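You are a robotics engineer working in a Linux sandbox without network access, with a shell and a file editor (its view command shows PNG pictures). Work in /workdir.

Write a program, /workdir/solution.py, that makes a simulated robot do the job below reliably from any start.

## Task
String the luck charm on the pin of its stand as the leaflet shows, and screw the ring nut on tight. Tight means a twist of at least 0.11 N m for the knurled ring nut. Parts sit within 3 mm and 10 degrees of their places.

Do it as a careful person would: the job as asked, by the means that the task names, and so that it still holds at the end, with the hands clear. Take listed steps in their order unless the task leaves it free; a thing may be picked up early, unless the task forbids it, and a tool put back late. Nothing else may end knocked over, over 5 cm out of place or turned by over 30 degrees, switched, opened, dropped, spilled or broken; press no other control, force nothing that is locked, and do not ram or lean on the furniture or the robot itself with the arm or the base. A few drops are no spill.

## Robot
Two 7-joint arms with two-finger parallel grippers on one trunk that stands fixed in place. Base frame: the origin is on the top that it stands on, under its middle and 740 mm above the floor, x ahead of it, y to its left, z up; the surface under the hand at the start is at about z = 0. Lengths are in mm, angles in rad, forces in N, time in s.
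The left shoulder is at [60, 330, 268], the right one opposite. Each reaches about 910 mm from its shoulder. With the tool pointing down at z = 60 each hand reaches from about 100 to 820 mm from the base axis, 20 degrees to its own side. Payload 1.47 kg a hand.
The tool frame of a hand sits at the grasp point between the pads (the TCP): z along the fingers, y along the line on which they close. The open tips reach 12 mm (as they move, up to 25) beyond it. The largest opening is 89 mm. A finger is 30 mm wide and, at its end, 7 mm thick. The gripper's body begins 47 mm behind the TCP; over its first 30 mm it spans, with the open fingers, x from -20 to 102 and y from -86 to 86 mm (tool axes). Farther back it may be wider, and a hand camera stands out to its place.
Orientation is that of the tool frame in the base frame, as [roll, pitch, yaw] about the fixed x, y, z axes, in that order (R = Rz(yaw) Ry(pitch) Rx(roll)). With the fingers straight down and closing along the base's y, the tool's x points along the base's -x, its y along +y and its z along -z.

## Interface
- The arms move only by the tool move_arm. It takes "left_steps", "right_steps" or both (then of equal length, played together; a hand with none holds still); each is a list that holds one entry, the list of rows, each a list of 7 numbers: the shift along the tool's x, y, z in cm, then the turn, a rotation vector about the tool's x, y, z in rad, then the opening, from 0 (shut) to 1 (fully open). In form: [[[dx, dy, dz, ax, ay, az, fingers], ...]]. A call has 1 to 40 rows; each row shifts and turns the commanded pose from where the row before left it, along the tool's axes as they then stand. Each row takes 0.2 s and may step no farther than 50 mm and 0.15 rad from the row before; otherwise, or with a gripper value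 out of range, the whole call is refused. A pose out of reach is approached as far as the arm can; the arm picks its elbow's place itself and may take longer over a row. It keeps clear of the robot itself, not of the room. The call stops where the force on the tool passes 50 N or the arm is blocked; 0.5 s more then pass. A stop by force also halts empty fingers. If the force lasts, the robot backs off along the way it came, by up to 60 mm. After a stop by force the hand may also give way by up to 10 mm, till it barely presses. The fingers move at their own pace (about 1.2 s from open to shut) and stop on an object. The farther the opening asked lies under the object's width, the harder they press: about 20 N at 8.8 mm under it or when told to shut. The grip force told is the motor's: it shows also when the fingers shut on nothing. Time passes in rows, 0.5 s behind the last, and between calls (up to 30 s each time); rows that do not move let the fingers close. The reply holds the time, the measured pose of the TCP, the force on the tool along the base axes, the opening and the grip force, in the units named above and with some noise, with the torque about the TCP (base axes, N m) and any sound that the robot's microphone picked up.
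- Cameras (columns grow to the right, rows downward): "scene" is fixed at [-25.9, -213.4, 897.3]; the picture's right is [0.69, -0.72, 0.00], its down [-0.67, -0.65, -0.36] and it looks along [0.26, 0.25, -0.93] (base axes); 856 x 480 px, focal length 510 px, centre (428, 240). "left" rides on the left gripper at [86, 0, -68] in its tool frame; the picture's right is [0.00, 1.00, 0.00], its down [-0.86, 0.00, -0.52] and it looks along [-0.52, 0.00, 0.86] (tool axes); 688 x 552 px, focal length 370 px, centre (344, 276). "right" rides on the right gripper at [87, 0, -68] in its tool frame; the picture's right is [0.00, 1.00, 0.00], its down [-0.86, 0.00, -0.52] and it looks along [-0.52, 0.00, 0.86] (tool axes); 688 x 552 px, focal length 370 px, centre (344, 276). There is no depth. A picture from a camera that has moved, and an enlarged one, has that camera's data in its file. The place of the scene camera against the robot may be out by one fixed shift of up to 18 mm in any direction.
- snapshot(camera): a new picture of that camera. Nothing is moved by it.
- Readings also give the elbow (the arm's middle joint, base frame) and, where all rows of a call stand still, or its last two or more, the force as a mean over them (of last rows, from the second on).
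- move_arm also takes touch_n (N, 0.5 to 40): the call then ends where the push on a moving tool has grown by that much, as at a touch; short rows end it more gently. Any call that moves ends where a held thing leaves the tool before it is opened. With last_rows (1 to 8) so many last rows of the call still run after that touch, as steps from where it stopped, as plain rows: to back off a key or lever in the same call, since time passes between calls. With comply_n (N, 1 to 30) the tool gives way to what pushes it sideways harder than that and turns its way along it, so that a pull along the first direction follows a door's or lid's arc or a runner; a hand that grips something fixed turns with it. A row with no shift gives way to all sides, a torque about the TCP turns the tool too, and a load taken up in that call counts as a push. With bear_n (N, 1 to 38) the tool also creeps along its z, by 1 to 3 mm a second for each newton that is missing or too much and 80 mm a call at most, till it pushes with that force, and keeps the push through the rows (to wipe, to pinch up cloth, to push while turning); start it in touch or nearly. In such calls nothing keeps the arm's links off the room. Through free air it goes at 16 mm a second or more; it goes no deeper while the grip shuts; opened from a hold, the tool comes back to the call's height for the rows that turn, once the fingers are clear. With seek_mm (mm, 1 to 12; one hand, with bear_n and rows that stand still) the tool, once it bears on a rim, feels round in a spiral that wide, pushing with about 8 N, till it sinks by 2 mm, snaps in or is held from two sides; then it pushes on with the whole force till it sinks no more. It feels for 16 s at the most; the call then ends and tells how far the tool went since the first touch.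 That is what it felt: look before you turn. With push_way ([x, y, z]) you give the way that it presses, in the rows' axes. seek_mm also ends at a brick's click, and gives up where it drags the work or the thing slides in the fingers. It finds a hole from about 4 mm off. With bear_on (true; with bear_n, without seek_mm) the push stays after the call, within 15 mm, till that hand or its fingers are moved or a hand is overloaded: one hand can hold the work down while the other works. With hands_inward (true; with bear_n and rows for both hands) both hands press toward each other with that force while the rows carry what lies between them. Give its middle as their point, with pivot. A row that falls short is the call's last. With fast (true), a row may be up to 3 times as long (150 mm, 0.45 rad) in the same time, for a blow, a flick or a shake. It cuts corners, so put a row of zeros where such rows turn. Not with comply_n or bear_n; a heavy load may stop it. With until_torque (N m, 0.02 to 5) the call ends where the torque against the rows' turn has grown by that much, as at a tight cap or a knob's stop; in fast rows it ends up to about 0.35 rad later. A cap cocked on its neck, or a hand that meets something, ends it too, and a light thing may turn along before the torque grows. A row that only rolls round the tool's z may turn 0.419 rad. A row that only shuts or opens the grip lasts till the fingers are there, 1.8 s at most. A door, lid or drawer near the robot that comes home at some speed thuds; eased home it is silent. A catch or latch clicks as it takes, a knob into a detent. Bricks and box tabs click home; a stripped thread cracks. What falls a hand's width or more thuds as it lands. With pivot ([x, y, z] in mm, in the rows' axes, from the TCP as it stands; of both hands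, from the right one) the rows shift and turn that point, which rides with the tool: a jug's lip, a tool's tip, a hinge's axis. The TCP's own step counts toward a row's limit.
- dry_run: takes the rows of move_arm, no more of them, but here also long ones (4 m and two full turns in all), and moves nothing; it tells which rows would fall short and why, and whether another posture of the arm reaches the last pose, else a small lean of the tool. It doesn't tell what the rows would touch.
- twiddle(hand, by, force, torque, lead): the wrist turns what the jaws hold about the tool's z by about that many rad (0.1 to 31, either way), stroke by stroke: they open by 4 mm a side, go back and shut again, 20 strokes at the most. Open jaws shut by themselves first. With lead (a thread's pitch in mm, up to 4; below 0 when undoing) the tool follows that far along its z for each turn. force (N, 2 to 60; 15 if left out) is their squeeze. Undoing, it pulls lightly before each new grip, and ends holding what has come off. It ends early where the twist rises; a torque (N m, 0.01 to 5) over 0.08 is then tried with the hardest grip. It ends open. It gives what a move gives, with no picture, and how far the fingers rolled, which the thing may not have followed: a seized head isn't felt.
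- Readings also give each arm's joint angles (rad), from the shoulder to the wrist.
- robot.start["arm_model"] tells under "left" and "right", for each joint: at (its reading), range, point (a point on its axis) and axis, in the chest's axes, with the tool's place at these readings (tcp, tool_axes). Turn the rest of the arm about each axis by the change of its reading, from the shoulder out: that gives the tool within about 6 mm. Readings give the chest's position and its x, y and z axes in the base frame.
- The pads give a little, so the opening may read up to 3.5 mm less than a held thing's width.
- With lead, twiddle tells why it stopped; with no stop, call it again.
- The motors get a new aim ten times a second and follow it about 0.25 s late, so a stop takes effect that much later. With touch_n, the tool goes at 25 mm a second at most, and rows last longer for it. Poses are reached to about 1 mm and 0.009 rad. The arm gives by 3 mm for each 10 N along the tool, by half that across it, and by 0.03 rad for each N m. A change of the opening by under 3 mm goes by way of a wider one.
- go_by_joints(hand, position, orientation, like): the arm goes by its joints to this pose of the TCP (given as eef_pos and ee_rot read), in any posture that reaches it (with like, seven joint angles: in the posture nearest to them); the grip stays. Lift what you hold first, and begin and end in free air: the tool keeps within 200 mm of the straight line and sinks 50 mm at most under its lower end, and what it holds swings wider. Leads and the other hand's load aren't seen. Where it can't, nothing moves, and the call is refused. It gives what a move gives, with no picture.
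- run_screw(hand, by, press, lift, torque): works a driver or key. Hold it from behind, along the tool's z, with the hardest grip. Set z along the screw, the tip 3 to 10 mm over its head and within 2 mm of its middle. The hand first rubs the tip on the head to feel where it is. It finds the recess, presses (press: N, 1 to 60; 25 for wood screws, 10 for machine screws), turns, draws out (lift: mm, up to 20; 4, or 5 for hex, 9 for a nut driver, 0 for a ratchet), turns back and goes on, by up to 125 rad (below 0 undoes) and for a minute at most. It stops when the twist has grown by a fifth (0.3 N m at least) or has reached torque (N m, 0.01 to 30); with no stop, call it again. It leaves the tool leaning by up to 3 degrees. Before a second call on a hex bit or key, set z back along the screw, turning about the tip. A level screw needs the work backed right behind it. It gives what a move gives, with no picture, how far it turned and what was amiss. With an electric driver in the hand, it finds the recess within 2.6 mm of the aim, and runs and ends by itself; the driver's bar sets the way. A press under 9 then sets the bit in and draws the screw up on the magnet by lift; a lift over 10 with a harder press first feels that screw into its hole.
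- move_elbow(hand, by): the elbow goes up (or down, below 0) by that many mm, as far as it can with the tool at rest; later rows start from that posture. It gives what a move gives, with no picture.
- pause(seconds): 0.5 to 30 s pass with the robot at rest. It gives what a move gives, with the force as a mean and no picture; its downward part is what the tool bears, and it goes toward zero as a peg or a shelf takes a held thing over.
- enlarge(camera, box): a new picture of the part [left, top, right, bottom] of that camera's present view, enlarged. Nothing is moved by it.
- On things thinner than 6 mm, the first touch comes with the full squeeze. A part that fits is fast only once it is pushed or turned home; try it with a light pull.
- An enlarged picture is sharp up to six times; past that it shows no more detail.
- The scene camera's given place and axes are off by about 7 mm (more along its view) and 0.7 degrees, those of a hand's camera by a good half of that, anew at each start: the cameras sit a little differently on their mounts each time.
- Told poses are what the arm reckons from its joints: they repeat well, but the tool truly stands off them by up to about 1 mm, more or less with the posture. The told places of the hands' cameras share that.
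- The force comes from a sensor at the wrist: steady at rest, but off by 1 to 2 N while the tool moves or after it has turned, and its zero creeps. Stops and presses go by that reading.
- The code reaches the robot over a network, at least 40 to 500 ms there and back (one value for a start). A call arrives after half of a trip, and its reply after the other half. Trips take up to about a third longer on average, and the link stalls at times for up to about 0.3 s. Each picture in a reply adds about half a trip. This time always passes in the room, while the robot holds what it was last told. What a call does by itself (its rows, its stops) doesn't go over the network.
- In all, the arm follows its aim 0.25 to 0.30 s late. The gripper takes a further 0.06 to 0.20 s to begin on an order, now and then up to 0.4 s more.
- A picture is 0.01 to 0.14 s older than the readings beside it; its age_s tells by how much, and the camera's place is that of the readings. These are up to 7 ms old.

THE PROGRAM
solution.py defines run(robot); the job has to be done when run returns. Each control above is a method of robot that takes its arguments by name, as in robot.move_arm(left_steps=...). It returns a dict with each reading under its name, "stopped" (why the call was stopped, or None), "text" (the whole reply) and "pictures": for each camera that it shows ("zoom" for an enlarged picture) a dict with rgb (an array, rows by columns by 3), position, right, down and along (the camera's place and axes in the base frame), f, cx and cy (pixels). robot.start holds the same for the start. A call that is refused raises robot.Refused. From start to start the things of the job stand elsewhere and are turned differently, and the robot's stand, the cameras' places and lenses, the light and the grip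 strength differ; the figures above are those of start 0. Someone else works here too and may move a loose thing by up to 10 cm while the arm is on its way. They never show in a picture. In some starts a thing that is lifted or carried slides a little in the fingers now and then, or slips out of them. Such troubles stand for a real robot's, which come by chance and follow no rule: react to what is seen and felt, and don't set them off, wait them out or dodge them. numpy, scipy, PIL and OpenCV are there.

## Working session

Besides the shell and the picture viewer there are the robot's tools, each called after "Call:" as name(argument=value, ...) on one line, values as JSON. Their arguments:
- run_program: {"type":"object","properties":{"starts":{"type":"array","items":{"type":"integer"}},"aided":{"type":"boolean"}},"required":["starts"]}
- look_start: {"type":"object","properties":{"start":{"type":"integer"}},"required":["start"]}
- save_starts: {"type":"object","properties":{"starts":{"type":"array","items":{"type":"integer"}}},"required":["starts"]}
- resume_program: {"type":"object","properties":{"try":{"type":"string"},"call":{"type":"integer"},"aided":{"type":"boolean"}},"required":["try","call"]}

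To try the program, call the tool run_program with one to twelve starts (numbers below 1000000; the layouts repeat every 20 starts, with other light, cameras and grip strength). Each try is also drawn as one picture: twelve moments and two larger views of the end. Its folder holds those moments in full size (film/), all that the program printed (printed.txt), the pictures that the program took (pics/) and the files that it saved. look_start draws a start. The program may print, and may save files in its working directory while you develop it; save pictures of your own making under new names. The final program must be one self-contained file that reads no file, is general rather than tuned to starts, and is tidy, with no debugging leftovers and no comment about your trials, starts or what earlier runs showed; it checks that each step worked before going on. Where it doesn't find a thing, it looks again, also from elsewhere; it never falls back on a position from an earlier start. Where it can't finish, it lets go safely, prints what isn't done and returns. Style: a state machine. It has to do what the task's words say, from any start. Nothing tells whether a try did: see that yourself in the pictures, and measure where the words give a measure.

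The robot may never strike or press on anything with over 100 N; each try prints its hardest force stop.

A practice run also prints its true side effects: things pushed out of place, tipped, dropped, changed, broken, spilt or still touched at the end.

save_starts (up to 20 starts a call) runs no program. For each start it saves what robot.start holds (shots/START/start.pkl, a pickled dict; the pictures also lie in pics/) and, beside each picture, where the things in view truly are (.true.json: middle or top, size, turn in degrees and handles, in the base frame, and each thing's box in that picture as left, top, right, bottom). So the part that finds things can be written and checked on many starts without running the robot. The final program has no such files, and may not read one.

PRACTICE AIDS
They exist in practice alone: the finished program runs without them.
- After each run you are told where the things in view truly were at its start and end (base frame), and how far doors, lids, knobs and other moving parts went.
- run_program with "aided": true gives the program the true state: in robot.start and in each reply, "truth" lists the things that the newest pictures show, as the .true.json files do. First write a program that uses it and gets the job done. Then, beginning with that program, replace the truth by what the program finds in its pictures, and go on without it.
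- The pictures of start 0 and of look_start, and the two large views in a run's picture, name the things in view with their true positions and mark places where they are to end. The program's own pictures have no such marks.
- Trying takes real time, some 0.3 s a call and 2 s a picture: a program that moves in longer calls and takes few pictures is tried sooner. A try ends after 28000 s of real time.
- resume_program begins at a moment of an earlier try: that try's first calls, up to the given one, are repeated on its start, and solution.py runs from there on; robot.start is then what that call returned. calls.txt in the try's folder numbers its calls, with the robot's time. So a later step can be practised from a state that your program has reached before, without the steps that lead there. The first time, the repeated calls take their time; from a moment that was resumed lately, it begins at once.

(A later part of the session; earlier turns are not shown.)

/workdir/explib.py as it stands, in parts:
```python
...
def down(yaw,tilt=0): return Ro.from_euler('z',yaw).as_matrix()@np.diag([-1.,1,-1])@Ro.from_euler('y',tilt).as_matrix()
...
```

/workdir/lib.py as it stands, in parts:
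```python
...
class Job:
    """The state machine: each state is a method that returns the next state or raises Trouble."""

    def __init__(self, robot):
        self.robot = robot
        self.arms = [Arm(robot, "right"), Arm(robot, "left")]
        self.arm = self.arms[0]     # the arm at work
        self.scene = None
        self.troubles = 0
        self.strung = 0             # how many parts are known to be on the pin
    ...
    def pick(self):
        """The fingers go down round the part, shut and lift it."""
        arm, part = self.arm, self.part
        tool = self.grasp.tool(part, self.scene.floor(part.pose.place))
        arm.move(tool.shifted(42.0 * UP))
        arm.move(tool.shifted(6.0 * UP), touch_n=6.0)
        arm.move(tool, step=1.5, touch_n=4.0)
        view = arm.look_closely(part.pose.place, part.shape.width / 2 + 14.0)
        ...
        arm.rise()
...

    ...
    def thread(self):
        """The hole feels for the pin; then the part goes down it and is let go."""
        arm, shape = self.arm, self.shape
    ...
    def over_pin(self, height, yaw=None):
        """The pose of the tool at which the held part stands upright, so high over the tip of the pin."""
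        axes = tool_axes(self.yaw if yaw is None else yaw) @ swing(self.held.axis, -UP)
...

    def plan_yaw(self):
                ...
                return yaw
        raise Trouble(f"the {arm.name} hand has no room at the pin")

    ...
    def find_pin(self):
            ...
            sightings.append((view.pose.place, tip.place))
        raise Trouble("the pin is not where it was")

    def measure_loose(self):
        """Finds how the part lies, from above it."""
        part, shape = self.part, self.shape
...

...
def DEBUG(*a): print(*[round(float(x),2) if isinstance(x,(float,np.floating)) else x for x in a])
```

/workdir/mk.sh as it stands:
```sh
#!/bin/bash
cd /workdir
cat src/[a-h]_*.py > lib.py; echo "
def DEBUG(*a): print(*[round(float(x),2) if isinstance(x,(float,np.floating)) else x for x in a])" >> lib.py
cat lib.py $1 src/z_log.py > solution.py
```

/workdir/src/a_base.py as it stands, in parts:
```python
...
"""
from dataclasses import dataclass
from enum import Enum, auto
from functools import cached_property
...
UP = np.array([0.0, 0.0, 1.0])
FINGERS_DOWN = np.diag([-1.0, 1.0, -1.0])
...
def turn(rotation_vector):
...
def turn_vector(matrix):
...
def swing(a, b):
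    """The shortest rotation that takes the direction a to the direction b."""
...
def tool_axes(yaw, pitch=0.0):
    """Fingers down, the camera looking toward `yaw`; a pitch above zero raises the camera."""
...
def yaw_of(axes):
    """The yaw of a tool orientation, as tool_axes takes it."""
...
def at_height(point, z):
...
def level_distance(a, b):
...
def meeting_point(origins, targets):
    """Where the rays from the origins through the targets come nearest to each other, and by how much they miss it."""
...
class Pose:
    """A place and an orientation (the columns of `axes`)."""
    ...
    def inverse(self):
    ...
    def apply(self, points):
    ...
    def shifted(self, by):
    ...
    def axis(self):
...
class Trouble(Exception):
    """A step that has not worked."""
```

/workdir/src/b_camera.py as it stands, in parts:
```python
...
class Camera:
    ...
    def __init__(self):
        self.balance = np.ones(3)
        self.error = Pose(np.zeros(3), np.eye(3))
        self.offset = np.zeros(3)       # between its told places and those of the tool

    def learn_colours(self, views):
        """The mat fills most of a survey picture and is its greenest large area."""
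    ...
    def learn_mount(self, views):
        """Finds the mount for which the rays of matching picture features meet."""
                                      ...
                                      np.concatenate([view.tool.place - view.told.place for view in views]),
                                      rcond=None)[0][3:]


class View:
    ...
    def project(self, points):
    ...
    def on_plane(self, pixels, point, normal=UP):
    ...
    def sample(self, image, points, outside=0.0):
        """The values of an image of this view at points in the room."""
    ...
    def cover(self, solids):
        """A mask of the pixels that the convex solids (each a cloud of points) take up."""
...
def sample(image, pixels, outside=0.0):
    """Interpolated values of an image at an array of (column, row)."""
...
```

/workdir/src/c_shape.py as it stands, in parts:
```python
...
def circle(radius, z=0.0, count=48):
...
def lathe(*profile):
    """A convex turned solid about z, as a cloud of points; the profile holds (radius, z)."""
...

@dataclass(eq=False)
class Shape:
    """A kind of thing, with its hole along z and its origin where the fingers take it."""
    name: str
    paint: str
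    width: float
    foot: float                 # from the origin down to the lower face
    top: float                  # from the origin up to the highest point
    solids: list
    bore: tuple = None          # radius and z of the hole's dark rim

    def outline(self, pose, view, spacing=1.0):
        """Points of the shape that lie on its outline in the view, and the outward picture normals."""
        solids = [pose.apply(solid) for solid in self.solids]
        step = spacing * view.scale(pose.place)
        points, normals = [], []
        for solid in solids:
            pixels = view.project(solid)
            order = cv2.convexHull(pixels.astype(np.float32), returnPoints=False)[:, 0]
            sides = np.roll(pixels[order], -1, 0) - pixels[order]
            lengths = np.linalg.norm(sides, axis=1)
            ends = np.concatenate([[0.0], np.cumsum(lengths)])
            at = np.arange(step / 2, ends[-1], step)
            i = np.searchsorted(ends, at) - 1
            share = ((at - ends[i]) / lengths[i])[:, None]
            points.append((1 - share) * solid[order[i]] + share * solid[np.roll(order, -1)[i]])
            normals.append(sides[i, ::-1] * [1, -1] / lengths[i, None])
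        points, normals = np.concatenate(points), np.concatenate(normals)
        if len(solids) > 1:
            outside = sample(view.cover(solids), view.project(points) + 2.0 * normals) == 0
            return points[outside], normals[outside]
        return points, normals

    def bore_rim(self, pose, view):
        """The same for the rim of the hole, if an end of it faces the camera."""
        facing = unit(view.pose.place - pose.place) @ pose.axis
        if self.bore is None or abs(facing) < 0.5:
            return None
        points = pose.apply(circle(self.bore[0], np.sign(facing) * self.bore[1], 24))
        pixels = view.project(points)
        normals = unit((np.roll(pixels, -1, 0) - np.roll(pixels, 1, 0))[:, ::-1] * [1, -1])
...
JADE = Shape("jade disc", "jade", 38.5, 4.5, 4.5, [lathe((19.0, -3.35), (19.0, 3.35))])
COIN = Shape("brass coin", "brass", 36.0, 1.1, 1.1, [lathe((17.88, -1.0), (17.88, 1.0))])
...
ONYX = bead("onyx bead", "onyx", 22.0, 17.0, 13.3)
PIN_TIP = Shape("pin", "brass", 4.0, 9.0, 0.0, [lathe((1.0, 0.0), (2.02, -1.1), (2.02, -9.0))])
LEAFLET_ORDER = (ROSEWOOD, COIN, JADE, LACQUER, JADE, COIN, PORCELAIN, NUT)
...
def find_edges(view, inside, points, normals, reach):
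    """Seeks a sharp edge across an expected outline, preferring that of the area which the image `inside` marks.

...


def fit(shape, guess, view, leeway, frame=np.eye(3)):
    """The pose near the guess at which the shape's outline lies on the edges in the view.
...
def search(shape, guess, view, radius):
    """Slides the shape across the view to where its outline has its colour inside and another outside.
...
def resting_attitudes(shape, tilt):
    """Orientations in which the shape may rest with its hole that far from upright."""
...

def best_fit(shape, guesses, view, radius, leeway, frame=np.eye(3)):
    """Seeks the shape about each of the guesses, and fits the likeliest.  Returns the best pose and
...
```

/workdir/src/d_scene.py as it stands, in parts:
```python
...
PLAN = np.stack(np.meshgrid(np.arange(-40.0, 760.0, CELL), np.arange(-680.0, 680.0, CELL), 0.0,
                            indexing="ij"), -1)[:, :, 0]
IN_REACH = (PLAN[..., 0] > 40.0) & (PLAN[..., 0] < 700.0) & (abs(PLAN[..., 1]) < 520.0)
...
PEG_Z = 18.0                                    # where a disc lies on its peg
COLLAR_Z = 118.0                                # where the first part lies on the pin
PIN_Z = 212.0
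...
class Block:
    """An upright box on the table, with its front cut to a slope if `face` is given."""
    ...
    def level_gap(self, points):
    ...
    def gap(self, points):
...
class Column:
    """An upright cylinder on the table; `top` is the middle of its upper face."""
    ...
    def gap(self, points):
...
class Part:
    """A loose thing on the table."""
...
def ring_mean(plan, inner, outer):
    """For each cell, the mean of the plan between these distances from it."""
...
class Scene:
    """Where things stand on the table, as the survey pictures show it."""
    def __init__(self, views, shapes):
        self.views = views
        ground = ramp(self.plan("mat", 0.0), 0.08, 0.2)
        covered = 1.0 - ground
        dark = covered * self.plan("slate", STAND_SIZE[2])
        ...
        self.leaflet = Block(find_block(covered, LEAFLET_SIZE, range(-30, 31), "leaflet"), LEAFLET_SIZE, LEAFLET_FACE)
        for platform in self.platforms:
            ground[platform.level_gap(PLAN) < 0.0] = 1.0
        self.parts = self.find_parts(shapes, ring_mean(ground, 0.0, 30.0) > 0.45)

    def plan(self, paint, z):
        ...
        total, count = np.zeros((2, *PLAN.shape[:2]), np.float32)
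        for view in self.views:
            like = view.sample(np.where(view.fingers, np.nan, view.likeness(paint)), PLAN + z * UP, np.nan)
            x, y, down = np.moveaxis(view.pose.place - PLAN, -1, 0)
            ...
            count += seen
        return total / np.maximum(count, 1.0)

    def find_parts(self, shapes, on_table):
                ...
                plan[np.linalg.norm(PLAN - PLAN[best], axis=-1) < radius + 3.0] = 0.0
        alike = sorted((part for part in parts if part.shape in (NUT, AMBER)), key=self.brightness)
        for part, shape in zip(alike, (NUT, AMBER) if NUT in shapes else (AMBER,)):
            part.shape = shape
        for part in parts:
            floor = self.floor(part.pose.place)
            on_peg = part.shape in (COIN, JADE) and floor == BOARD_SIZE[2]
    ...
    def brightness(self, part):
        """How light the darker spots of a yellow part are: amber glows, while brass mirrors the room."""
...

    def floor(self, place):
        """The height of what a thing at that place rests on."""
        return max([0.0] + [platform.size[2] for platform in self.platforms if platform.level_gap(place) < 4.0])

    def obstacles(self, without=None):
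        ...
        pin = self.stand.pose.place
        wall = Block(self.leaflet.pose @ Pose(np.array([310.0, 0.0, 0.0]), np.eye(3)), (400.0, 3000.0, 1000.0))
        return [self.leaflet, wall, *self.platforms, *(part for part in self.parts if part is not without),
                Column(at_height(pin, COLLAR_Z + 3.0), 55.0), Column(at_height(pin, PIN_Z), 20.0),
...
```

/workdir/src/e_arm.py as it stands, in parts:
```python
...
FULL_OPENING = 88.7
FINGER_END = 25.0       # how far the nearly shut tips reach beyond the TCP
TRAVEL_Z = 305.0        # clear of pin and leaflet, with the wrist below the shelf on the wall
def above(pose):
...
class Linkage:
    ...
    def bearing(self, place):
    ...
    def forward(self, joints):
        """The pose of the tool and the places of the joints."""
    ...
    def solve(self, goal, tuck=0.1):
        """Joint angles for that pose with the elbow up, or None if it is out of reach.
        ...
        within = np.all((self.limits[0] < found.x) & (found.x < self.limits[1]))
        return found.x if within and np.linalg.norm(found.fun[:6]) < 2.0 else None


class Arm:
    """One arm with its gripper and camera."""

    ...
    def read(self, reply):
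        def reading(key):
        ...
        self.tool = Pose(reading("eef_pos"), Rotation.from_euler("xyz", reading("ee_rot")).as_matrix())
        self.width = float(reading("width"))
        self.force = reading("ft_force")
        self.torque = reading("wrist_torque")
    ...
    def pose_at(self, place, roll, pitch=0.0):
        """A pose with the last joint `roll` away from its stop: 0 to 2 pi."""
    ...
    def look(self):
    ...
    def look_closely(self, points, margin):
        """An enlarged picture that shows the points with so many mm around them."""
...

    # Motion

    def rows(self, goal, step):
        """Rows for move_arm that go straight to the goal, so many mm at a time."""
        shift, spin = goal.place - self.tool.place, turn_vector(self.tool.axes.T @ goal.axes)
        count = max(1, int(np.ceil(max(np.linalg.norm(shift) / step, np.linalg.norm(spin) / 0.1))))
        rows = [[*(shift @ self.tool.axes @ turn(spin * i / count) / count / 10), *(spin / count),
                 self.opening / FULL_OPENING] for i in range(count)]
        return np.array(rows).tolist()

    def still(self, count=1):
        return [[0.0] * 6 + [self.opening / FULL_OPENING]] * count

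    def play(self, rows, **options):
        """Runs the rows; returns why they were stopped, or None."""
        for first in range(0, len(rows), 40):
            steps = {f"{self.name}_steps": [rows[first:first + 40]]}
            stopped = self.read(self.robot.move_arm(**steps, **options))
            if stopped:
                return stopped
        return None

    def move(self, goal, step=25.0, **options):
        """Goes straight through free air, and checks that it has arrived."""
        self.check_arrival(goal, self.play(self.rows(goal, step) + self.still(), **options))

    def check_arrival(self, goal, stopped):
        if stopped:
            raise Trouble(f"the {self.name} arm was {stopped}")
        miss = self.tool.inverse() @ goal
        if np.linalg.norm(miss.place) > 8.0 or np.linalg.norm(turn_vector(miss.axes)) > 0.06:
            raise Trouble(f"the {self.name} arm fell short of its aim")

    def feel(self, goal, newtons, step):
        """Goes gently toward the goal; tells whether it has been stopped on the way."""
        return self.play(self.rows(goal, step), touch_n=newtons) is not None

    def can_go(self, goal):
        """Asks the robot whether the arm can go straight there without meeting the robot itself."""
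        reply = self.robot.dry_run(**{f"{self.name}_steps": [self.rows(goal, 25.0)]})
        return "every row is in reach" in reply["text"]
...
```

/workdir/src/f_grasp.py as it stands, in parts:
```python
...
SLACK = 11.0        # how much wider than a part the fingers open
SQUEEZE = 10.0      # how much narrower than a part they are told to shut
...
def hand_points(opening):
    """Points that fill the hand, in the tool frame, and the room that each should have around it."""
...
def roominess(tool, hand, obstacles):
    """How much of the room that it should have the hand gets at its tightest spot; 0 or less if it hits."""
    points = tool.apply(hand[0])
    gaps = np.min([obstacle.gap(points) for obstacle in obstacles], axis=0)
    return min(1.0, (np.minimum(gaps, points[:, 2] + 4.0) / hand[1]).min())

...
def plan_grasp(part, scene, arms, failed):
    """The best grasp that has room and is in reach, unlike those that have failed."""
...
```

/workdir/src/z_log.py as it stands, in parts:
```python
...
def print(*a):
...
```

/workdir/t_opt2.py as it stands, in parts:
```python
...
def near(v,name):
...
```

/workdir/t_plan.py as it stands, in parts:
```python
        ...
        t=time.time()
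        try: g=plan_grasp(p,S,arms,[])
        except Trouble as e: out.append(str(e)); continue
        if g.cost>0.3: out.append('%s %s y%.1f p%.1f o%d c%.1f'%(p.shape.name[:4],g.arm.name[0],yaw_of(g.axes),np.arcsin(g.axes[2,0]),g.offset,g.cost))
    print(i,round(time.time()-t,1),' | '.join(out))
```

```bash
cd /workdir && python - <<'E'
s=open('src/a_base.py').read()
s=s.replace("from dataclasses import dataclass\n","import heapq\nfrom dataclasses import dataclass\n")
open('src/a_base.py','w').write(s)

s=open('src/c_shape.py').read()
a=s.index('def best_fit(')
s=s[:a]+'''def best_fit(shape, guesses, view, radius, leeway, frame=np.eye(3), nudges=()):
    """Seeks the shape about each of the guesses, and fits the likeliest, also after each of the nudges.
    Returns the best pose and how sure it is, from 0 to 1."""
    found = sorted((search(shape, guess, view, radius) for guess in guesses), key=lambda hit: -hit[1])
    starts = [pose for pose, _ in found[:3]] + [found[0][0] @ nudge for nudge in nudges]
    fits = [fit(shape, pose, view, leeway, frame) for pose in starts]
    return max(((pose, np.sqrt(share * search(shape, pose, view, 0.0)[1])) for pose, share in fits),
               key=lambda hit: hit[1])

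'''
open('src/c_shape.py','w').write(s)

s=open('src/d_scene.py').read()
s=s.replace('''        self.views = views
        ground =''','''        self.views = views
        self.hidden = [view.fingers for view in views]
        ground =''')
s=s.replace('''        for platform in self.platforms:
            ground[platform.level_gap(PLAN) < 0.0] = 1.0
''','''        self.clearings = PLAN[::15, ::15][(IN_REACH & (ring_mean(ground, 0.0, 50.0) > 0.98))[::15, ::15]]
        for platform in self.platforms:
            ground[platform.level_gap(PLAN) < 0.0] = 1.0
        charm = lathe((22.0, 45.0), (22.0, PIN_Z + 30.0)) + self.stand.pose.place
        self.hidden = [view.fingers | view.cover([charm]) for view in views]
''')
s=s.replace('''        for view in self.views:
            like = view.sample(np.where(view.fingers, np.nan''','''        for view, hidden in zip(self.views, self.hidden):
            like = view.sample(np.where(hidden, np.nan''')
s=s.replace("np.maximum(count, 1.0)","np.maximum(count, 2.0)")
s=s.replace('''        alike = sorted((part for part in parts if part.shape in (NUT, AMBER)), key=self.brightness)
        for part, shape in zip(alike, (NUT, AMBER) if NUT in shapes else (AMBER,)):
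            part.shape = shape
''','''        alike = sorted((part for part in parts if part.shape in (NUT, AMBER)), key=self.brightness)
        with_nut = len(alike) == 2 or all(self.brightness(part) < 1.22 for part in alike)
        for part, shape in zip(alike, (NUT, AMBER) if with_nut else (AMBER,)):
            part.shape = shape
''')
s=s.replace('''    def floor(self, place):
        """The height of what a thing at that place rests on."""
        return max([0.0] + [platform.size[2] for platform in self.platforms if platform.level_gap(place) < 4.0])
''','''    def parts_of(self, shape):
        return [part for part in self.parts if part.shape is shape]

    def floor(self, place, within=3.0):
        """The height of the highest surface so near that place."""
        return max([0.0] + [platform.size[2] for platform in self.platforms if platform.level_gap(place) < within])

    def walls(self):
        """The leaflet and the wall behind it."""
        return [self.leaflet, Block(self.leaflet.pose @ Pose(np.array([310.0, 0, 0]), np.eye(3)), (400, 3000, 1000))]
''')
s=s.replace('''        wall = Block(self.leaflet.pose @ Pose(np.array([310.0, 0.0, 0.0]), np.eye(3)), (400.0, 3000.0, 1000.0))
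        return [self.leaflet, wall, *self''','''        return [*self.walls(), *self''')
open('src/d_scene.py','w').write(s)

s=open('src/e_arm.py').read()
a=s.index('    # Motion')
s=s[:a]+'''    # Motion

    def rows(self, goal, step):
        """Rows for move_arm that go straight to the goal, so many mm at a time."""
        shift, spin = goal.place - self.aim, turn_vector(self.tool.axes.T @ goal.axes)
        count = max(1, int(np.ceil(max(np.linalg.norm(shift) / step, np.linalg.norm(spin) / 0.1))))
        rows = [[*(shift @ self.tool.axes @ turn(spin * i / count) / count / 10), *(spin / count),
                 self.opening / FULL_OPENING] for i in range(count)]
        return np.array(rows).tolist()

    def still(self):
        return [[0.0] * 6 + [self.opening / FULL_OPENING]]

    def play(self, rows, **options):
        """Runs the rows; returns why they were stopped, or None."""
        for first in range(0, len(rows), 40):
            steps = {f"{self.name}_steps": [rows[first:first + 40]]}
            stopped = self.read(self.robot.move_arm(**steps, **options))
            if stopped:
                return stopped
        return None

    def move(self, goal, step=25.0, **options):
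        """Goes straight through free air, and checks that it has arrived."""
        self.check_arrival(goal, self.play(self.rows(goal, step) + self.still(), **options))
        self.aim = self.aim + np.clip(goal.place - self.aim, -1.0, 1.0) / 2     # the tool scatters about its aim

    def check_arrival(self, goal, stopped):
        if stopped:
            raise Trouble(f"the {self.name} arm was {stopped}")
        miss = self.tool.inverse() @ goal
        if np.linalg.norm(miss.place) > 8.0 or np.linalg.norm(turn_vector(miss.axes)) > 0.06:
            raise Trouble(f"the {self.name} arm fell short of its aim")

    def feel(self, goal, newtons, step):
        """Goes gently toward the goal; tells whether it has met something.  A first touch is tried once more."""
        return all(self.play(self.rows(goal, step) + self.still(), touch_n=newtons) for _ in range(2))

    def creep(self, goal):
        """Goes where free air is expected, but an obstacle might be."""
        met = self.feel(goal, 7.0, 25.0)
        self.check_arrival(goal, "stopped by something in its way" if met else None)

    def can_go(self, goal):
        """Asks the robot whether the arm can go straight there without meeting the robot itself."""
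        return "every row is in reach" in self._dry_run(goal)

    def can_reach(self, goal):
        """Whether the arm can take up that pose at all, and the pose above it."""
        return self.linkage.reaches(goal) and "no clear posture" not in self._dry_run(goal)

    def _dry_run(self, goal):
        return self.robot.dry_run(**{f"{self.name}_steps": [self.rows(goal, 40.0)]})["text"]

    def grip(self, opening):
        self.opening = float(np.clip(opening, 0.0, FULL_OPENING))
        self.play(self.still())

    def rise(self):
        if abs(self.tool.place[2] - TRAVEL_Z) > 10.0:
            self.move(above(self.tool))

    def travel(self, goal):
        """Goes at travelling height to the pose above the goal; in two legs where one would arch too much."""
        self.rise()
        joints = self.linkage.solve(above(goal))
        if joints is None:
            raise Trouble(f"the {self.name} arm cannot reach {goal.place.round()}")
        middle = (self.joints + joints) / 2
        halfway = self.linkage.forward(middle)[0]
        if abs(halfway.place[2] - TRAVEL_Z) > 20.0:
            self._go_by_joints(above(halfway), middle)
        self._go_by_joints(above(goal), joints)

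    def _go_by_joints(self, goal, joints):
        reply = self.robot.go_by_joints(hand=self.name, position=goal.place.tolist(), like=joints.tolist(),
                                        orientation=Rotation.from_matrix(goal.axes).as_euler("xyz").tolist())
        self.check_arrival(goal, self.read(reply))

'''
s=s.replace('''        self.width = float(reading("width"))
''','''        self.aim = self.tool.place
        self.width = float(reading("width"))
''')
s=s.replace('''< 2.0 else None
''','''< 2.0 else None

    def reaches(self, goal):
        return self.solve(goal, tuck=0.0) is not None and self.solve(above(goal)) is not None
''')
open('src/e_arm.py','w').write(s)

s=open('src/f_grasp.py').read()
a=s.index('@dataclass\nclass Grasp')
s=s[:a]+'''@dataclass(eq=False)
class Grasp:
    """A way to take a part."""
    part: Part
    arm: Arm
    axes: np.ndarray    # of the tool
    offset: float       # how far along the tool's x the part sits
    floor: float        # the height that the fingertips stay above

    @property
    def depth(self):
        """How far the tips get past the middle of the part, as the floor lets their lower corner go."""
        rise, _, drop = self.axes[2]
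        spare = self.part.pose.place[2] - self.floor - 1.8 - (15.0 * abs(rise) + self.offset * rise)
        return min(spare / -drop, 9.0, self.part.shape.foot + 6.0)

    @property
    def tool(self):
        return Pose(self.part.pose.place - self.axes @ [self.offset, 0.0, FINGER_END - self.depth], self.axes)

    def awkwardness(self):
        """A cost for slanting, shallow and off-centre holds, and for reaching across."""
        place, hole = self.part.pose.place, self.axes.T @ self.part.pose.axis
        lean = np.arccos(np.clip(-hole[2] if self.part.shape is NUT else abs(hole[2]), -1.0, 1.0))
        if abs(hole[1]) > 0.35 or self.depth < -0.8 - 0.4 * self.part.shape.foot:
            return np.inf
        roll = self.arm.side * (yaw_of(self.axes) - self.arm.linkage.bearing(place)) % (2 * np.pi)
        across = max(0.0, 30.0 - self.arm.side * place[1])
        return (abs(self.axes[2, 0]) + lean + lean ** 2 + 3.0 * abs(hole[1]) + 0.003 * self.offset ** 2
                + 0.2 * max(0.0, 6.0 - self.depth) + (across / 150.0) ** 2 + 0.02 * abs(roll - 2.0))

    def crowding(self, hand, obstacles):
        """A cost for lack of room."""
        room = roominess(self.tool, hand, [obstacle for obstacle in obstacles
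                                           if not (isinstance(obstacle, Block) and obstacle.size[2] <= self.floor)])
        return 3.0 * (1.0 - room) ** 2 if room > 0.0 else np.inf

    def resembles(self, other):
        return (self.arm is other.arm and level_distance(self.part.pose.place, other.part.pose.place) < 15.0
                and np.trace(self.axes.T @ other.axes) > 2.8)


def surroundings(part, scene, arms):
    """The hand as it opens for the part, and the obstacles near that part."""
    obstacles = scene.obstacles(without=part)
    for arm, (z, radius) in product(arms, ((15.0, 64.0), (340.0, 50.0))):
        obstacles.append(Column(at_height(arm.linkage.shoulder, z), radius))
    return hand_points(part.shape.width + SLACK), [near for near in obstacles if near.gap(part.pose.place) < 200.0]


def plan_grasps(part, scene, arms, failed=(), dearest=12.0):
    """Yields grasps that have room and are in reach, the best first; those like a failed one come later."""
    around = surroundings(part, scene, arms)
    floors = {min(scene.floor(part.pose.place, within), part.pose.place[2]) for within in (0.0, 45.0)}
    queue = []
    for turn_number, (arm, yaw, pitch) in enumerate(product(arms, np.arange(0, 360, 7.5), np.arange(-8, 11) / 10)):
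        axes = tool_axes(np.radians(yaw), pitch)
        for offset, floor in product((-11, -8, -4, 0, 4, 8, 11), floors):
            grasp = Grasp(part, arm, axes, offset, floor)
            cost = grasp.awkwardness()
            if cost < dearest:
                queue.append((cost + sum(map(grasp.resembles, failed)), len(queue), False, turn_number, grasp))
    heapq.heapify(queue)
    tried = set()
    while queue and queue[0][0] < dearest:
        cost, number, complete, turn_number, grasp = heapq.heappop(queue)
        if turn_number in tried:
            continue
        if not complete:
            heapq.heappush(queue, (cost + grasp.crowding(*around), number, True, turn_number, grasp))
            continue
        tried.add(turn_number)
        if grasp.arm.linkage.reaches(grasp.tool):
            yield grasp

'''
s=s.replace('''    gaps = np.min([obstacle.gap(points) for obstacle in obstacles], axis=0)
    return min(1.0, (np.minimum(gaps, points[:, 2] + 4.0) / hand[1]).min())''','''    gaps = np.min([points[:, 2] + 4.0] + [obstacle.gap(points) for obstacle in obstacles], axis=0)
    return min(1.0, (gaps / hand[1]).min())''')
open('src/f_grasp.py','w').write(s)
E
cat > src/g_job.py <<'E'

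# ---------------------------------------------------------------------------------------- the job

# Where a hand takes its survey pictures: x, y toward its own side, roll of the last joint, pitch.
SURVEY_STATIONS = ((300, 330, 0.7, 0.3), (300, 130, 0.7, 0.0), (280, 30, 1.0, 0.5),
                   (320, 120, 2.4, 0.5), (350, 230, 3.6, 0.4), (300, 330, 4.9, 0.5))
MORE_STATIONS = ((380, 330, 5.7, 0.1), (380, 330, 4.2, 0.2), (380, 300, 2.6, 0.3),
                 (380, 40, 2.6, 0.5), (200, 110, 2.8, 0.5), (190, 120, 1.0, 0.5))
# Where the hole is tried, about the measured tip of the pin: along the tool's x and y.
PROBES = ((0, 0), (-0.9, 0), (0.9, 0), (0, 0.9), (0, -0.9), (-2.0, 0), (2.0, 0))
TILTS = [Pose(np.zeros(3), turn(0.14 * way)) for way in circle(1.0, count=4)]
SLIDES = [Pose(by * UP, np.eye(3)) for by in (-1.3, 1.3)]
NOTHING_HELD = Pose(50.0 * UP, FINGERS_DOWN)    # stands in for a part when the empty hand goes to the pin
THREAD_LENGTH = 10.0    # how far the nut goes down over the tip of the pin
THREAD_PITCH = 0.7
TIGHTENING = 0.17       # N m, safely above the 0.11 that the task asks for
PATIENCE = 9            # how many setbacks one part may meet with


class State(Enum):
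    SURVEY = auto()
    APPROACH = auto()
    PICK = auto()
    FIND_PIN = auto()
    THREAD = auto()
    INSPECT = auto()
    TIGHTEN = auto()
    RECOVER = auto()
    PUT_DOWN = auto()
    GIVE_UP = auto()
    WITHDRAW = auto()
    DONE = auto()


class Job:
    """The state machine: each state is a method that returns the next state or raises Trouble."""

    def __init__(self, robot):
        self.robot = robot
        self.arms = [Arm(robot, "right"), Arm(robot, "left")]
        self.arm = self.arms[0]     # the arm at work
        self.fetchers = self.arms   # the arms that can take a part to the pin
        self.scene = None
        self.finished = 0           # how many parts are known to be in their places
        self.setbacks = 0           # of the present part
        self.grasp = None
        self.failed_grasps = []
        self.held = NOTHING_HELD    # the pose of the part in the tool frame
        self.offered = False        # whether the part has been over the pin, and so may be on it
        self.pin = None             # the tip of the pin, as the arm at work has measured it
        self.yaw = 0.0              # of the hand at the pin

    def run(self):
        state = State.SURVEY
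        while state is not State.DONE:
            DEBUG("STATE", state.name, self.shape.name)
            self.robot.tag = state.name + " " + self.shape.name
            try:
                state = getattr(self, state.name.lower())()
            except (Trouble, self.robot.Refused) as trouble:
                print(f"Setback with the {self.shape.name} in {state.name}: {trouble}")
                self.setbacks += 1
                state = {State.GIVE_UP: State.WITHDRAW, State.WITHDRAW: State.DONE}.get(
                    state, State.RECOVER if self.setbacks <= PATIENCE else State.GIVE_UP)
        if self.wanted:
            print("Not done: " + ", ".join(shape.name for shape in self.wanted) + ". The ring nut is not tight.")
        else:
            print("The luck charm is strung, and the ring nut is tight.")

    @property
    def wanted(self):
        return LEAFLET_ORDER[self.finished:]

    @property
    def shape(self):
        """The kind of part whose turn it is."""
        return self.wanted[0] if self.wanted else NUT

    @property
    def seat(self):
        """How far under the tip of the pin the foot of that part belongs."""
        if self.shape is NUT:
            return THREAD_LENGTH
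        return PIN_Z - COLLAR_Z - sum(shape.foot + shape.top for shape in LEAFLET_ORDER[:self.finished])

    @property
    def holding(self):
        return self.held is not NOTHING_HELD and -6.0 < self.arm.width - self.shape.width < 3.0

    # States

    def survey(self):
        """Both hands look over the table, and from more places if a part is missing."""
        views = []
        for stations in (SURVEY_STATIONS, MORE_STATIONS):
            for arm in self.arms:
                views += self.look_around(arm, stations)
            try:
                self.scene = Scene(views, self.wanted + (AMBER, ONYX))
            except Trouble:
                if stations is MORE_STATIONS:
                    raise
                continue
            if self.holding:
                return State.FIND_PIN
            if len(self.scene.parts_of(self.shape)) == self.wanted.count(self.shape):
                self.offered = False
                break
        return State.FIND_PIN if self.offered else State.APPROACH

    def approach(self):
        """The open hand goes to just above the next part and measures it, until its grasp suits what it sees."""
        parts = self.scene.parts_of(self.shape)
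        if not parts:
            raise Trouble("it is nowhere to be seen")
        part = min(parts, key=lambda part: self.scene.stand.gap(part.pose.place))
        around = surroundings(part, self.scene, self.arms)
        for tolerance in (0.3, 0.6, 1.2):
            self.grasp = grasp = self.choose_grasp(part)
            expected = grasp.awkwardness() + grasp.crowding(*around)
            DEBUG("grasp", grasp.arm.name, part.pose.place, yaw_of(grasp.axes), np.arcsin(grasp.axes[2, 0]), grasp.offset, grasp.floor, grasp.depth, expected)
            self.arm.travel(grasp.tool)
            self.arm.move(grasp.tool.shifted((PIN_Z + 35.0 - grasp.tool.place[2]) * UP))
            for height in (160.0, 50.0):
                self.arm.creep(grasp.tool.shifted(height * UP))
                self.measure_loose(part)
            if grasp.awkwardness() + grasp.crowding(*around) < expected + tolerance and self.arm.can_go(grasp.tool):
                return State.PICK
        raise Trouble("no grasp suits it")

    def pick(self):
        """The fingers go down round the part, shut and lift it."""
        arm, part, tool = self.arm, self.grasp.part, self.grasp.tool
        arm.move(tool.shifted(44.0 * UP))
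        arm.creep(tool.shifted(7.0 * UP))
        arm.feel(tool.shifted(-5.0 * UP) if self.grasp.depth < 3.0 else tool, 4.0, 1.2)
        arm.look_closely(part.pose.place, part.shape.width / 2 + 14.0)  # DEBUG
        arm.grip(part.shape.width - SQUEEZE)
        if not -4.0 < arm.width - part.shape.width < 2.0:
            raise Trouble(f"the fingers have shut to {arm.width:.0f} mm")
        self.held = arm.tool.inverse() @ part.pose
        if self.held.axis[2] > 0.0 and part.shape is not NUT:
            self.held = self.held @ Pose(np.zeros(3), FINGERS_DOWN)
        DEBUG("expected", self.held.place, self.held.axis)
        self.scene.parts.remove(part)
        arm.move(arm.tool.shifted(25.0 * UP), step=4.0)
        self.measure_held()
        return State.FIND_PIN if self.held.axis[2] < -0.55 else State.PUT_DOWN

    def find_pin(self):
        """The hand goes to the stand and takes pictures of the pin, until two from different sides agree."""
        arm = self.work_with(self.arm)
        self.pin = at_height(self.scene.stand.pose.place, PIN_Z if self.pin is None else self.pin[2])
        stations = self.plan_pin_stations()
        if stations is None:
            self.fetchers = [other for other in self.arms if other is not arm]
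            raise Trouble(f"the {arm.name} hand has no room at the pin")
        self.fetchers = self.fetchers if arm in self.fetchers else self.arms
        capped = self.shape is NUT and not self.holding
        arm.travel(stations[0])
        sightings = []
        for station in stations:
            arm.move(station)
            view, target = self.sight_part_on_pin() if capped else self.sight_tip()
            if target is None:
                continue
            for origin, other in sightings:
                if np.linalg.norm(origin - view.pose.place) > 50.0:
                    point, miss = meeting_point([origin, view.pose.place], [other, target])
                    DEBUG("PIN", point, miss)
                    if miss < 0.4 and abs(point[2] - PIN_Z) < 6.0:
                        self.pin = at_height(point, self.pin[2]) if capped else point
                        return State.THREAD if self.holding else State.INSPECT
            sightings.append((view.pose.place, target))
        raise Trouble("the pin is not where it was")

    def thread(self):
        """The hole feels for the pin; then the part goes down it and is let go."""
        arm, shape = self.arm, self.shape
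        self.offered = True
        arm.move(self.over_pin(22.0))
        for probe in PROBES:
            self.measure_held()
            aside = tool_axes(self.yaw) @ [*probe, 0.0]
            for height in (10.0, 3.0):
                arm.move(self.over_pin(height).shifted(aside), step=4.0)
            arm.feel(self.over_pin(-7.0).shifted(aside), 4.5, 0.6)
            depth = self.over_pin(0.0).place[2] - arm.tool.place[2]
            DEBUG("depth", depth)
            if depth > 4.5:
                break
            arm.move(arm.tool.shifted(14.0 * UP), step=5.0)
        else:
            raise Trouble("it does not go on the pin")
        tips = arm.tool.apply([[side, 0.0, FINGER_END] for side in (-15.0, 15.0)])[:, 2].min() - self.pin[2]
        palm = (arm.tool.inverse().apply(self.pin)[2] + 42.0) / -arm.tool.axes[2, 2]
        way = min(self.seat - depth, self.seat + tips - 2.0, palm)
        if way > 1.0 and shape is not NUT:
            arm.feel(arm.tool.shifted(-way * UP), 5.0, 2.5)
        self.let_go()
        return State.INSPECT

    def inspect(self):
        """A look at whether the part is on the pin and down in its place; if it hangs, it is pressed down."""
        arm = self.arm
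        for _ in range(3):
            height = self.height_over_seat()
            if self.shape is NUT:
                return State.TIGHTEN
            if height < 3.0:
                self.finish_part()
                return State.APPROACH
            arm.opening = 11.0
            arm.move(self.upright_at_pin(40.0))
            arm.feel(self.upright_at_pin(max(-40.0, FINGER_END + 2 * self.shape.foot - self.seat)), 4.0, 2.5)
            arm.move(self.upright_at_pin(40.0))
            self.let_go()
        raise Trouble("it hangs on the pin above its place")

    def tighten(self):
        """The fingers turn the nut down its thread until the twist is high enough."""
        arm = self.arm
        arm.move(self.upright_at_pin(60.0))
        for _ in range(7):
            arm.creep(self.upright_at_pin(18.0))
            stopped = arm.read(self.robot.twiddle(hand=arm.name, by=15.0, torque=TIGHTENING, lead=THREAD_PITCH))
            if stopped:
                break
        if "rose to the torque" not in (stopped or ""):
            raise Trouble(f"it has not come tight ({stopped or 'it turns freely'})")
        if self.height_over_seat() > 2.0:
            arm.creep(self.upright_at_pin(18.0))
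            arm.read(self.robot.twiddle(hand=arm.name, by=-3.0, torque=2 * TIGHTENING))
            raise Trouble("it has jammed above its seat")
        self.finish_part()
        return State.WITHDRAW

    def recover(self):
        """Things come to rest, and the hand backs away for a fresh look."""
        self.arm.read(self.robot.pause(seconds=2.0))
        if self.grasp is not None and self.grasp not in self.failed_grasps:
            self.failed_grasps.append(self.grasp)
        if not self.holding:
            self.let_go()
        self.arm.rise()
        return State.PUT_DOWN if self.holding and self.setbacks % 3 == 0 else State.SURVEY

    def put_down(self):
        """The part goes to a clear spot of the table, where it can be taken anew."""
        arm = self.work_with(self.arm)
        tool = self.plan_rest()
        arm.travel(tool)
        arm.creep(tool.shifted(25.0 * UP))
        arm.feel(tool.shifted(-15.0 * UP), 4.0, 1.5)
        self.scene.parts.append(Part(self.shape, arm.tool @ self.held))
        self.let_go()
        self.offered = False
        return State.APPROACH

    def give_up(self):
        if self.holding:
            self.put_down()
        self.let_go()
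        return State.WITHDRAW

    def withdraw(self):
        self.park(self.work_with(self.arm))
        return State.DONE

    # Small steps

    def let_go(self):
        self.arm.grip(self.shape.width + SLACK)
        self.held = NOTHING_HELD

    def finish_part(self):
        self.finished += 1
        self.setbacks, self.grasp, self.failed_grasps, self.offered = 0, None, [], False

    def park(self, arm):
        out = 330.0 + max(0.0, arm.side * self.scene.stand.pose.place[1] if self.scene else 0.0)
        spot = arm.pose_at([300.0, arm.side * out, TRAVEL_Z], 0.7, 0.3)
        if np.linalg.norm(arm.tool.place - spot.place) > 10.0:
            arm.travel(spot)

    def work_with(self, arm):
        """Gets the other arm out of the way."""
        self.park(next(other for other in self.arms if other is not arm))
        return arm

    # Planning

    def choose_grasp(self, part):
        for grasp in plan_grasps(part, self.scene, self.fetchers, self.failed_grasps):
            self.arm = self.work_with(grasp.arm)
            self.arm.opening = part.shape.width + SLACK
            if self.arm.can_reach(grasp.tool):
                return grasp
        raise Trouble("no hand can get at it")

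    def over_pin(self, height):
        """The pose of the tool at which the held part stands upright, so high over the tip of the pin."""
        axes = tool_axes(self.yaw) @ swing(self.held.axis, -UP)
        return Pose(self.pin + (height + self.shape.foot) * UP - axes @ self.held.place, axes)

    def upright_at_pin(self, height):
        return Pose(self.pin + height * UP, tool_axes(yaw_of(self.arm.tool.axes)))

    def plan_pin_stations(self):
        """Chooses a yaw at which the hand has room at the pin, a new one after each setback.  Returns poses
        beside the pin from which the camera sees its tip clear of what is strung, or None."""
        arm, hand = self.arm, hand_points(50.0)
        liked = (np.clip(np.pi + arm.joints[6], 1.2, 5.1) + 1.7 * self.setbacks) % (2 * np.pi)
        rolls = sorted(np.arange(0.55, 5.8, 0.4), key=lambda roll: abs(roll - liked))
        for (first, last), roll in product(((1.0, -1.0), (1.6, 0.0), (-1.6, 0.0)), rolls):
            self.yaw = arm.linkage.bearing(self.pin) + arm.side * roll
            over = self.over_pin(22.0)
            across = (50.0 + 60.0 * max(0.0, over.axes[2, 0])) * over.axes[:, 1]
            stations = [over.shifted(at_height((first + share * (last - first)) * across, lift))
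                        for share, lift in ((0.0, 0.0), (1.0, 0.0), (0.85, 8.0), (0.15, 8.0))]
            if all(roominess(tool, hand, self.scene.walls()) >= 1.0 and arm.can_reach(tool)
                   for tool in (self.over_pin(-min(70.0, self.seat)), *stations[:2])):
                return stations
        return None

    def plan_rest(self):
        """A pose of the tool that puts the held part where a good grasp awaits it; else that of the pick."""
        arm, shape, hand = self.arm, self.shape, hand_points(60.0)
        below = self.held.apply(shape.solids[0])[:, 2].max()
        lying = self.held.axis[2] > -0.8 and shape not in (COIN, JADE)
        attitude = swing(UP, np.array([np.sign(self.held.axis[0]), 0.0, 0.0])) if lying else FINGERS_DOWN
        spots = sorted(self.scene.clearings, key=lambda spot: level_distance(spot, arm.tool.place))
        for spot, roll in product(spots[:60:3], (2.0, 3.5, 5.0, 0.6)):
            tool = arm.pose_at(at_height(spot, max(below, FINGER_END)), roll)
            part = Part(shape, Pose(at_height(spot, shape.width / 2 if lying else shape.foot), tool.axes @ attitude))
            if (roominess(tool, hand, self.scene.obstacles()) > 0.7 and arm.can_reach(tool)
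                    and any(plan_grasps(part, self.scene, self.fetchers, dearest=4.5 if lying else 3.0))):
                return tool
        return self.grasp.tool

    # Looking

    def look_around(self, arm, stations):
        views = []
        self.work_with(arm)
        for x, y, roll, pitch in stations:
            arm.travel(arm.pose_at([x, arm.side * y, TRAVEL_Z], roll, pitch))
            views.append(arm.look())
        if not arm.camera.calibrated:
            arm.camera.learn_colours(views)
            arm.camera.learn_mount(views)
        return views

    def measure_loose(self, part):
        """Finds how the part lies, from above it."""
        shape, best = part.shape, (None, 0.0)
        view = self.arm.look_closely(part.pose.place + shape.top / 2 * UP, shape.width / 2 + 24.0)
        for tilt in (0.0, 0.4, 0.8 if shape in (COIN, JADE) else np.pi / 2):
            guesses = [Pose(part.pose.place, axes) for axes in resting_attitudes(shape, tilt)]
            give = 0.15 if tilt else 0.001
            pose, sure = best_fit(shape, guesses, view, 12.0, (3.0, 3.0, 3.0, give, give, 0.3))
            DEBUG("seen", tilt, pose.place, pose.axis, sure)
            if sure > best[1] + 0.1:
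                best = (pose, sure)
            if sure > 0.75:
                break
        pose, sure = best
        if sure < 0.38:
            raise Trouble("it is not where it was")
        lowest = min(pose.apply(shape.solids[0])[:, 2].min(), pose.place[2] - shape.foot * abs(pose.axis[2]))
        floors = [self.scene.floor(pose.place, within) for within in (-5.0, 5.0)]
        floor = min(floors + [PEG_Z] * (shape in (COIN, JADE)), key=lambda floor: abs(floor - lowest))
        part.pose = Pose(view.on_plane(view.project(pose.place), (pose.place[2] - lowest + floor) * UP), pose.axes)

    def measure_held(self):
        """Finds how the part sits in the fingers; where it has shifted much, by a wider search."""
        arm, shape = self.arm, self.shape
        if not self.holding:
            raise Trouble("it has slipped out of the fingers")
        guess, leeway = arm.tool @ self.held, (3.0, 3.0, 3.0, 0.05, 0.1, 0.3)
        view = arm.look_closely(guess.apply([[0, 0, -shape.foot], [0, 0, shape.top]]), shape.width / 2 + 7.0)
        best = best_fit(shape, [guess], view, 7.0, leeway, arm.tool.axes, TILTS)
        if best[1] < 0.6:
            guesses = [Pose(guess.place, turn(angle * arm.tool.axes[:, 1]) @ guess.axes @ spin)
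                       for angle, spin in product(np.arange(-1.2, 1.3, 0.3), resting_attitudes(shape, 0.0))]
            wider = best_fit(shape, guesses, view, 12.0, leeway, arm.tool.axes, TILTS)
            best = wider if wider[1] > best[1] + 0.05 else best
        DEBUG("held", (arm.tool.inverse() @ best[0]).place, (arm.tool.inverse() @ best[0]).axis, best[1])
        if best[1] < 0.33:
            raise Trouble("it is not to be seen in the fingers")
        self.held = arm.tool.inverse() @ best[0]

    def sight_tip(self):
        """A picture of the pin, and a point on the ray to its tip or None."""
        view = self.arm.look_closely(self.pin - 4.0 * UP, 16.0)
        tip, sure = best_fit(PIN_TIP, [Pose(self.pin, np.eye(3))], view, 9.0,
                             (2.0, 2.0, 0.1, 0.003, 0.003, 0.003), view.pose.axes, SLIDES)
        DEBUG("pin", tip.place, sure)
        return view, tip.place if sure > 0.6 else None

    def sight_part_on_pin(self):
        """A picture of the pin, and the place of the present part on it or None."""
        shape = self.shape
        places = [self.pin + (shape.foot - depth) * UP for depth in np.arange(self.seat, 0.0, -7.0)]
        view = self.arm.look_closely([places[0], self.pin + shape.top * UP], shape.width / 2 + 8.0)
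        guesses = [Pose(place, axes) for place, axes in product(places, resting_attitudes(shape, 0.0))]
        pose, sure = best_fit(shape, guesses, view, 5.0, (2.0, 2.0, 3.0, 0.02, 0.02, 0.3))
        DEBUG("on pin", pose.place - places[0], pose.axis, sure)
        return view, pose.place if sure > 0.38 else None

    def height_over_seat(self):
        """The open hand rises and sees how far above its place on the pin the part is."""
        self.arm.move(Pose(at_height(self.arm.tool.place, self.pin[2] + 60.0), self.arm.tool.axes))
        view, target = self.sight_part_on_pin()
        if target is not None:
            point, miss = meeting_point([view.pose.place, self.pin], [target, self.pin + UP])
            DEBUG("HEIGHT", point[2] - self.shape.foot + self.seat - self.pin[2], miss)
            if miss < 1.5:
                return point[2] - self.shape.foot + self.seat - self.pin[2]
        raise Trouble("it is not to be seen on the pin")


def run(robot):
    Job(robot).run()
E
python - <<'E'
s=open('/workdir/src/b_camera.py').read()
s=s.replace('''        self.balance = np.ones(3)
''','''        self.calibrated = False
        self.balance = np.ones(3)
''')
s=s.replace('''rcond=None)[0][3:]
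''','''rcond=None)[0][3:]
        self.calibrated = True
''')
open('/workdir/src/b_camera.py','w').write(s)
s=open('/workdir/t_plan.py').read()
s=s.replace("g=plan_grasp(p,S,arms,[])","g=next(plan_grasps(p,S,arms)); g.cost=g.awkwardness()+g.crowding(*surroundings(p,S,arms))").replace("except Trouble as e","except StopIteration as e").replace("o%d c","o%d f%d d%.0f c").replace("g.offset,","g.offset,g.floor,g.depth,")
open('/workdir/t_plan.py','w').write(s)
E
./mk.sh && python t_plan.py
```

```text
0 0.3 porc l y1.8 p-0.4 o11 f0 d6 c1.4
1 2.6 bras r y-2.0 p-0.2 o0 f8 d6 c0.4 | ring r y-2.5 p-0.3 o11 f0 d5 c1.2
2 0.2 
3 0.3 
4 2.4 rose l y1.6 p-0.2 o8 f8 d6 c0.7 | ring r y-0.7 p0.1 o0 f0 d5 c1.9
5 0.2 porc r y-0.9 p0.0 o0 f0 d7 c1.6
6 0.3 
7 3.7 bras r y-0.5 p0.4 o-4 f8 d5 c1.1 | bras r y-2.5 p-0.4 o4 f8 d5 c1.1 | rose r y3.0 p-0.3 o-11 f0 d-1 c3.3
8 1.6 rose r y-1.2 p-0.3 o8 f0 d5 c1.0 | ring r y-1.8 p-0.2 o8 f0 d5 c0.9
9 0.2 rose l y3.1 p-0.3 o8 f0 d5 c1.0 | lacq l y0.9 p0.2 o0 f0 d8 c1.7 | porc l y2.7 p-0.3 o11 f8 d6 c1.1
10 1.6 rose l y1.7 p-0.6 o11 f0 d6 c3.4 | lacq l y2.7 p-0.3 o0 f0 d7 c0.7 | bras r y-2.5 p-0.2 o-4 f8 d6 c0.7 | ring r y-0.0 p0.4 o-11 f0 d5 c1.5
11 0.2 porc r y-1.7 p0.0 o0 f0 d7 c0.3
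12 0.3 
13 0.5 rose l y-2.6 p-0.2 o0 f0 d4 c0.9 | bras r y-0.1 p0.2 o4 f8 d6 c0.7 | bras r y-2.0 p-0.4 o4 f8 d5 c1.1 | porc l y0.7 p0.0 o0 f0 d7 c0.9
14 0.2 rose l y0.1 p0.2 o-8 f0 d6 c0.7 | bras r y-1.6 p-0.3 o0 f0 d7 c0.7
15 1.5 ring r y-2.6 p-0.2 o8 f0 d5 c0.9
16 1.5 porc l y2.2 p-0.2 o8 f8 d5 c0.8 | ring r y-1.2 p-0.2 o8 f8 d5 c0.9
17 2.2 ring l y0.8 p0.3 o0 f0 d2 c1.6
18 0.2 
19 0.5 ring r y-0.0 p-0.1 o8 f0 d6 c0.5
```

```bash
cd /workdir && sed -i 's/(-11, -8, -4, 0, 4, 8, 11)/(-10, -7, -4, 0, 4, 7, 10)/; s/0.003 \* self.offset \*\* 2/abs(self.offset \/ 12.0) ** 3/' src/f_grasp.py && cat > src/x_torque.py <<'E'

_withdraw = Job.withdraw
def withdraw(self):
    arm = self.arm
    if not self.wanted:
        arm.creep(self.upright_at_pin(18.0))
        if abs(arm.joints[6]) > 2.4: arm.play([[0, 0, 0, 0, 0, -0.2, arm.opening / FULL_OPENING]] * 4)
        arm.grip(0.0); arm.play(arm.still() * 3); y0, t0 = yaw_of(arm.tool.axes), arm.torque[2]; out = []
        for i in range(16):
            arm.play([[0, 0, 0, 0, 0, 0.004, 0]] * 2 + arm.still() * 3)
            out.append('%.0f:%.2f' % ((y0 - yaw_of(arm.tool.axes)) * 1000, arm.torque[2] - t0))
            if abs(arm.torque[2] - t0) > 0.2: break
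        DEBUG('TORQUE', *out)
        arm.grip(34.0); arm.rise()
    return _withdraw(self)
Job.withdraw = withdraw
E
./mk.sh src/x_torque.py; python -m pyflakes solution.py 2>/dev/null | head
```

```text
(no output)
```

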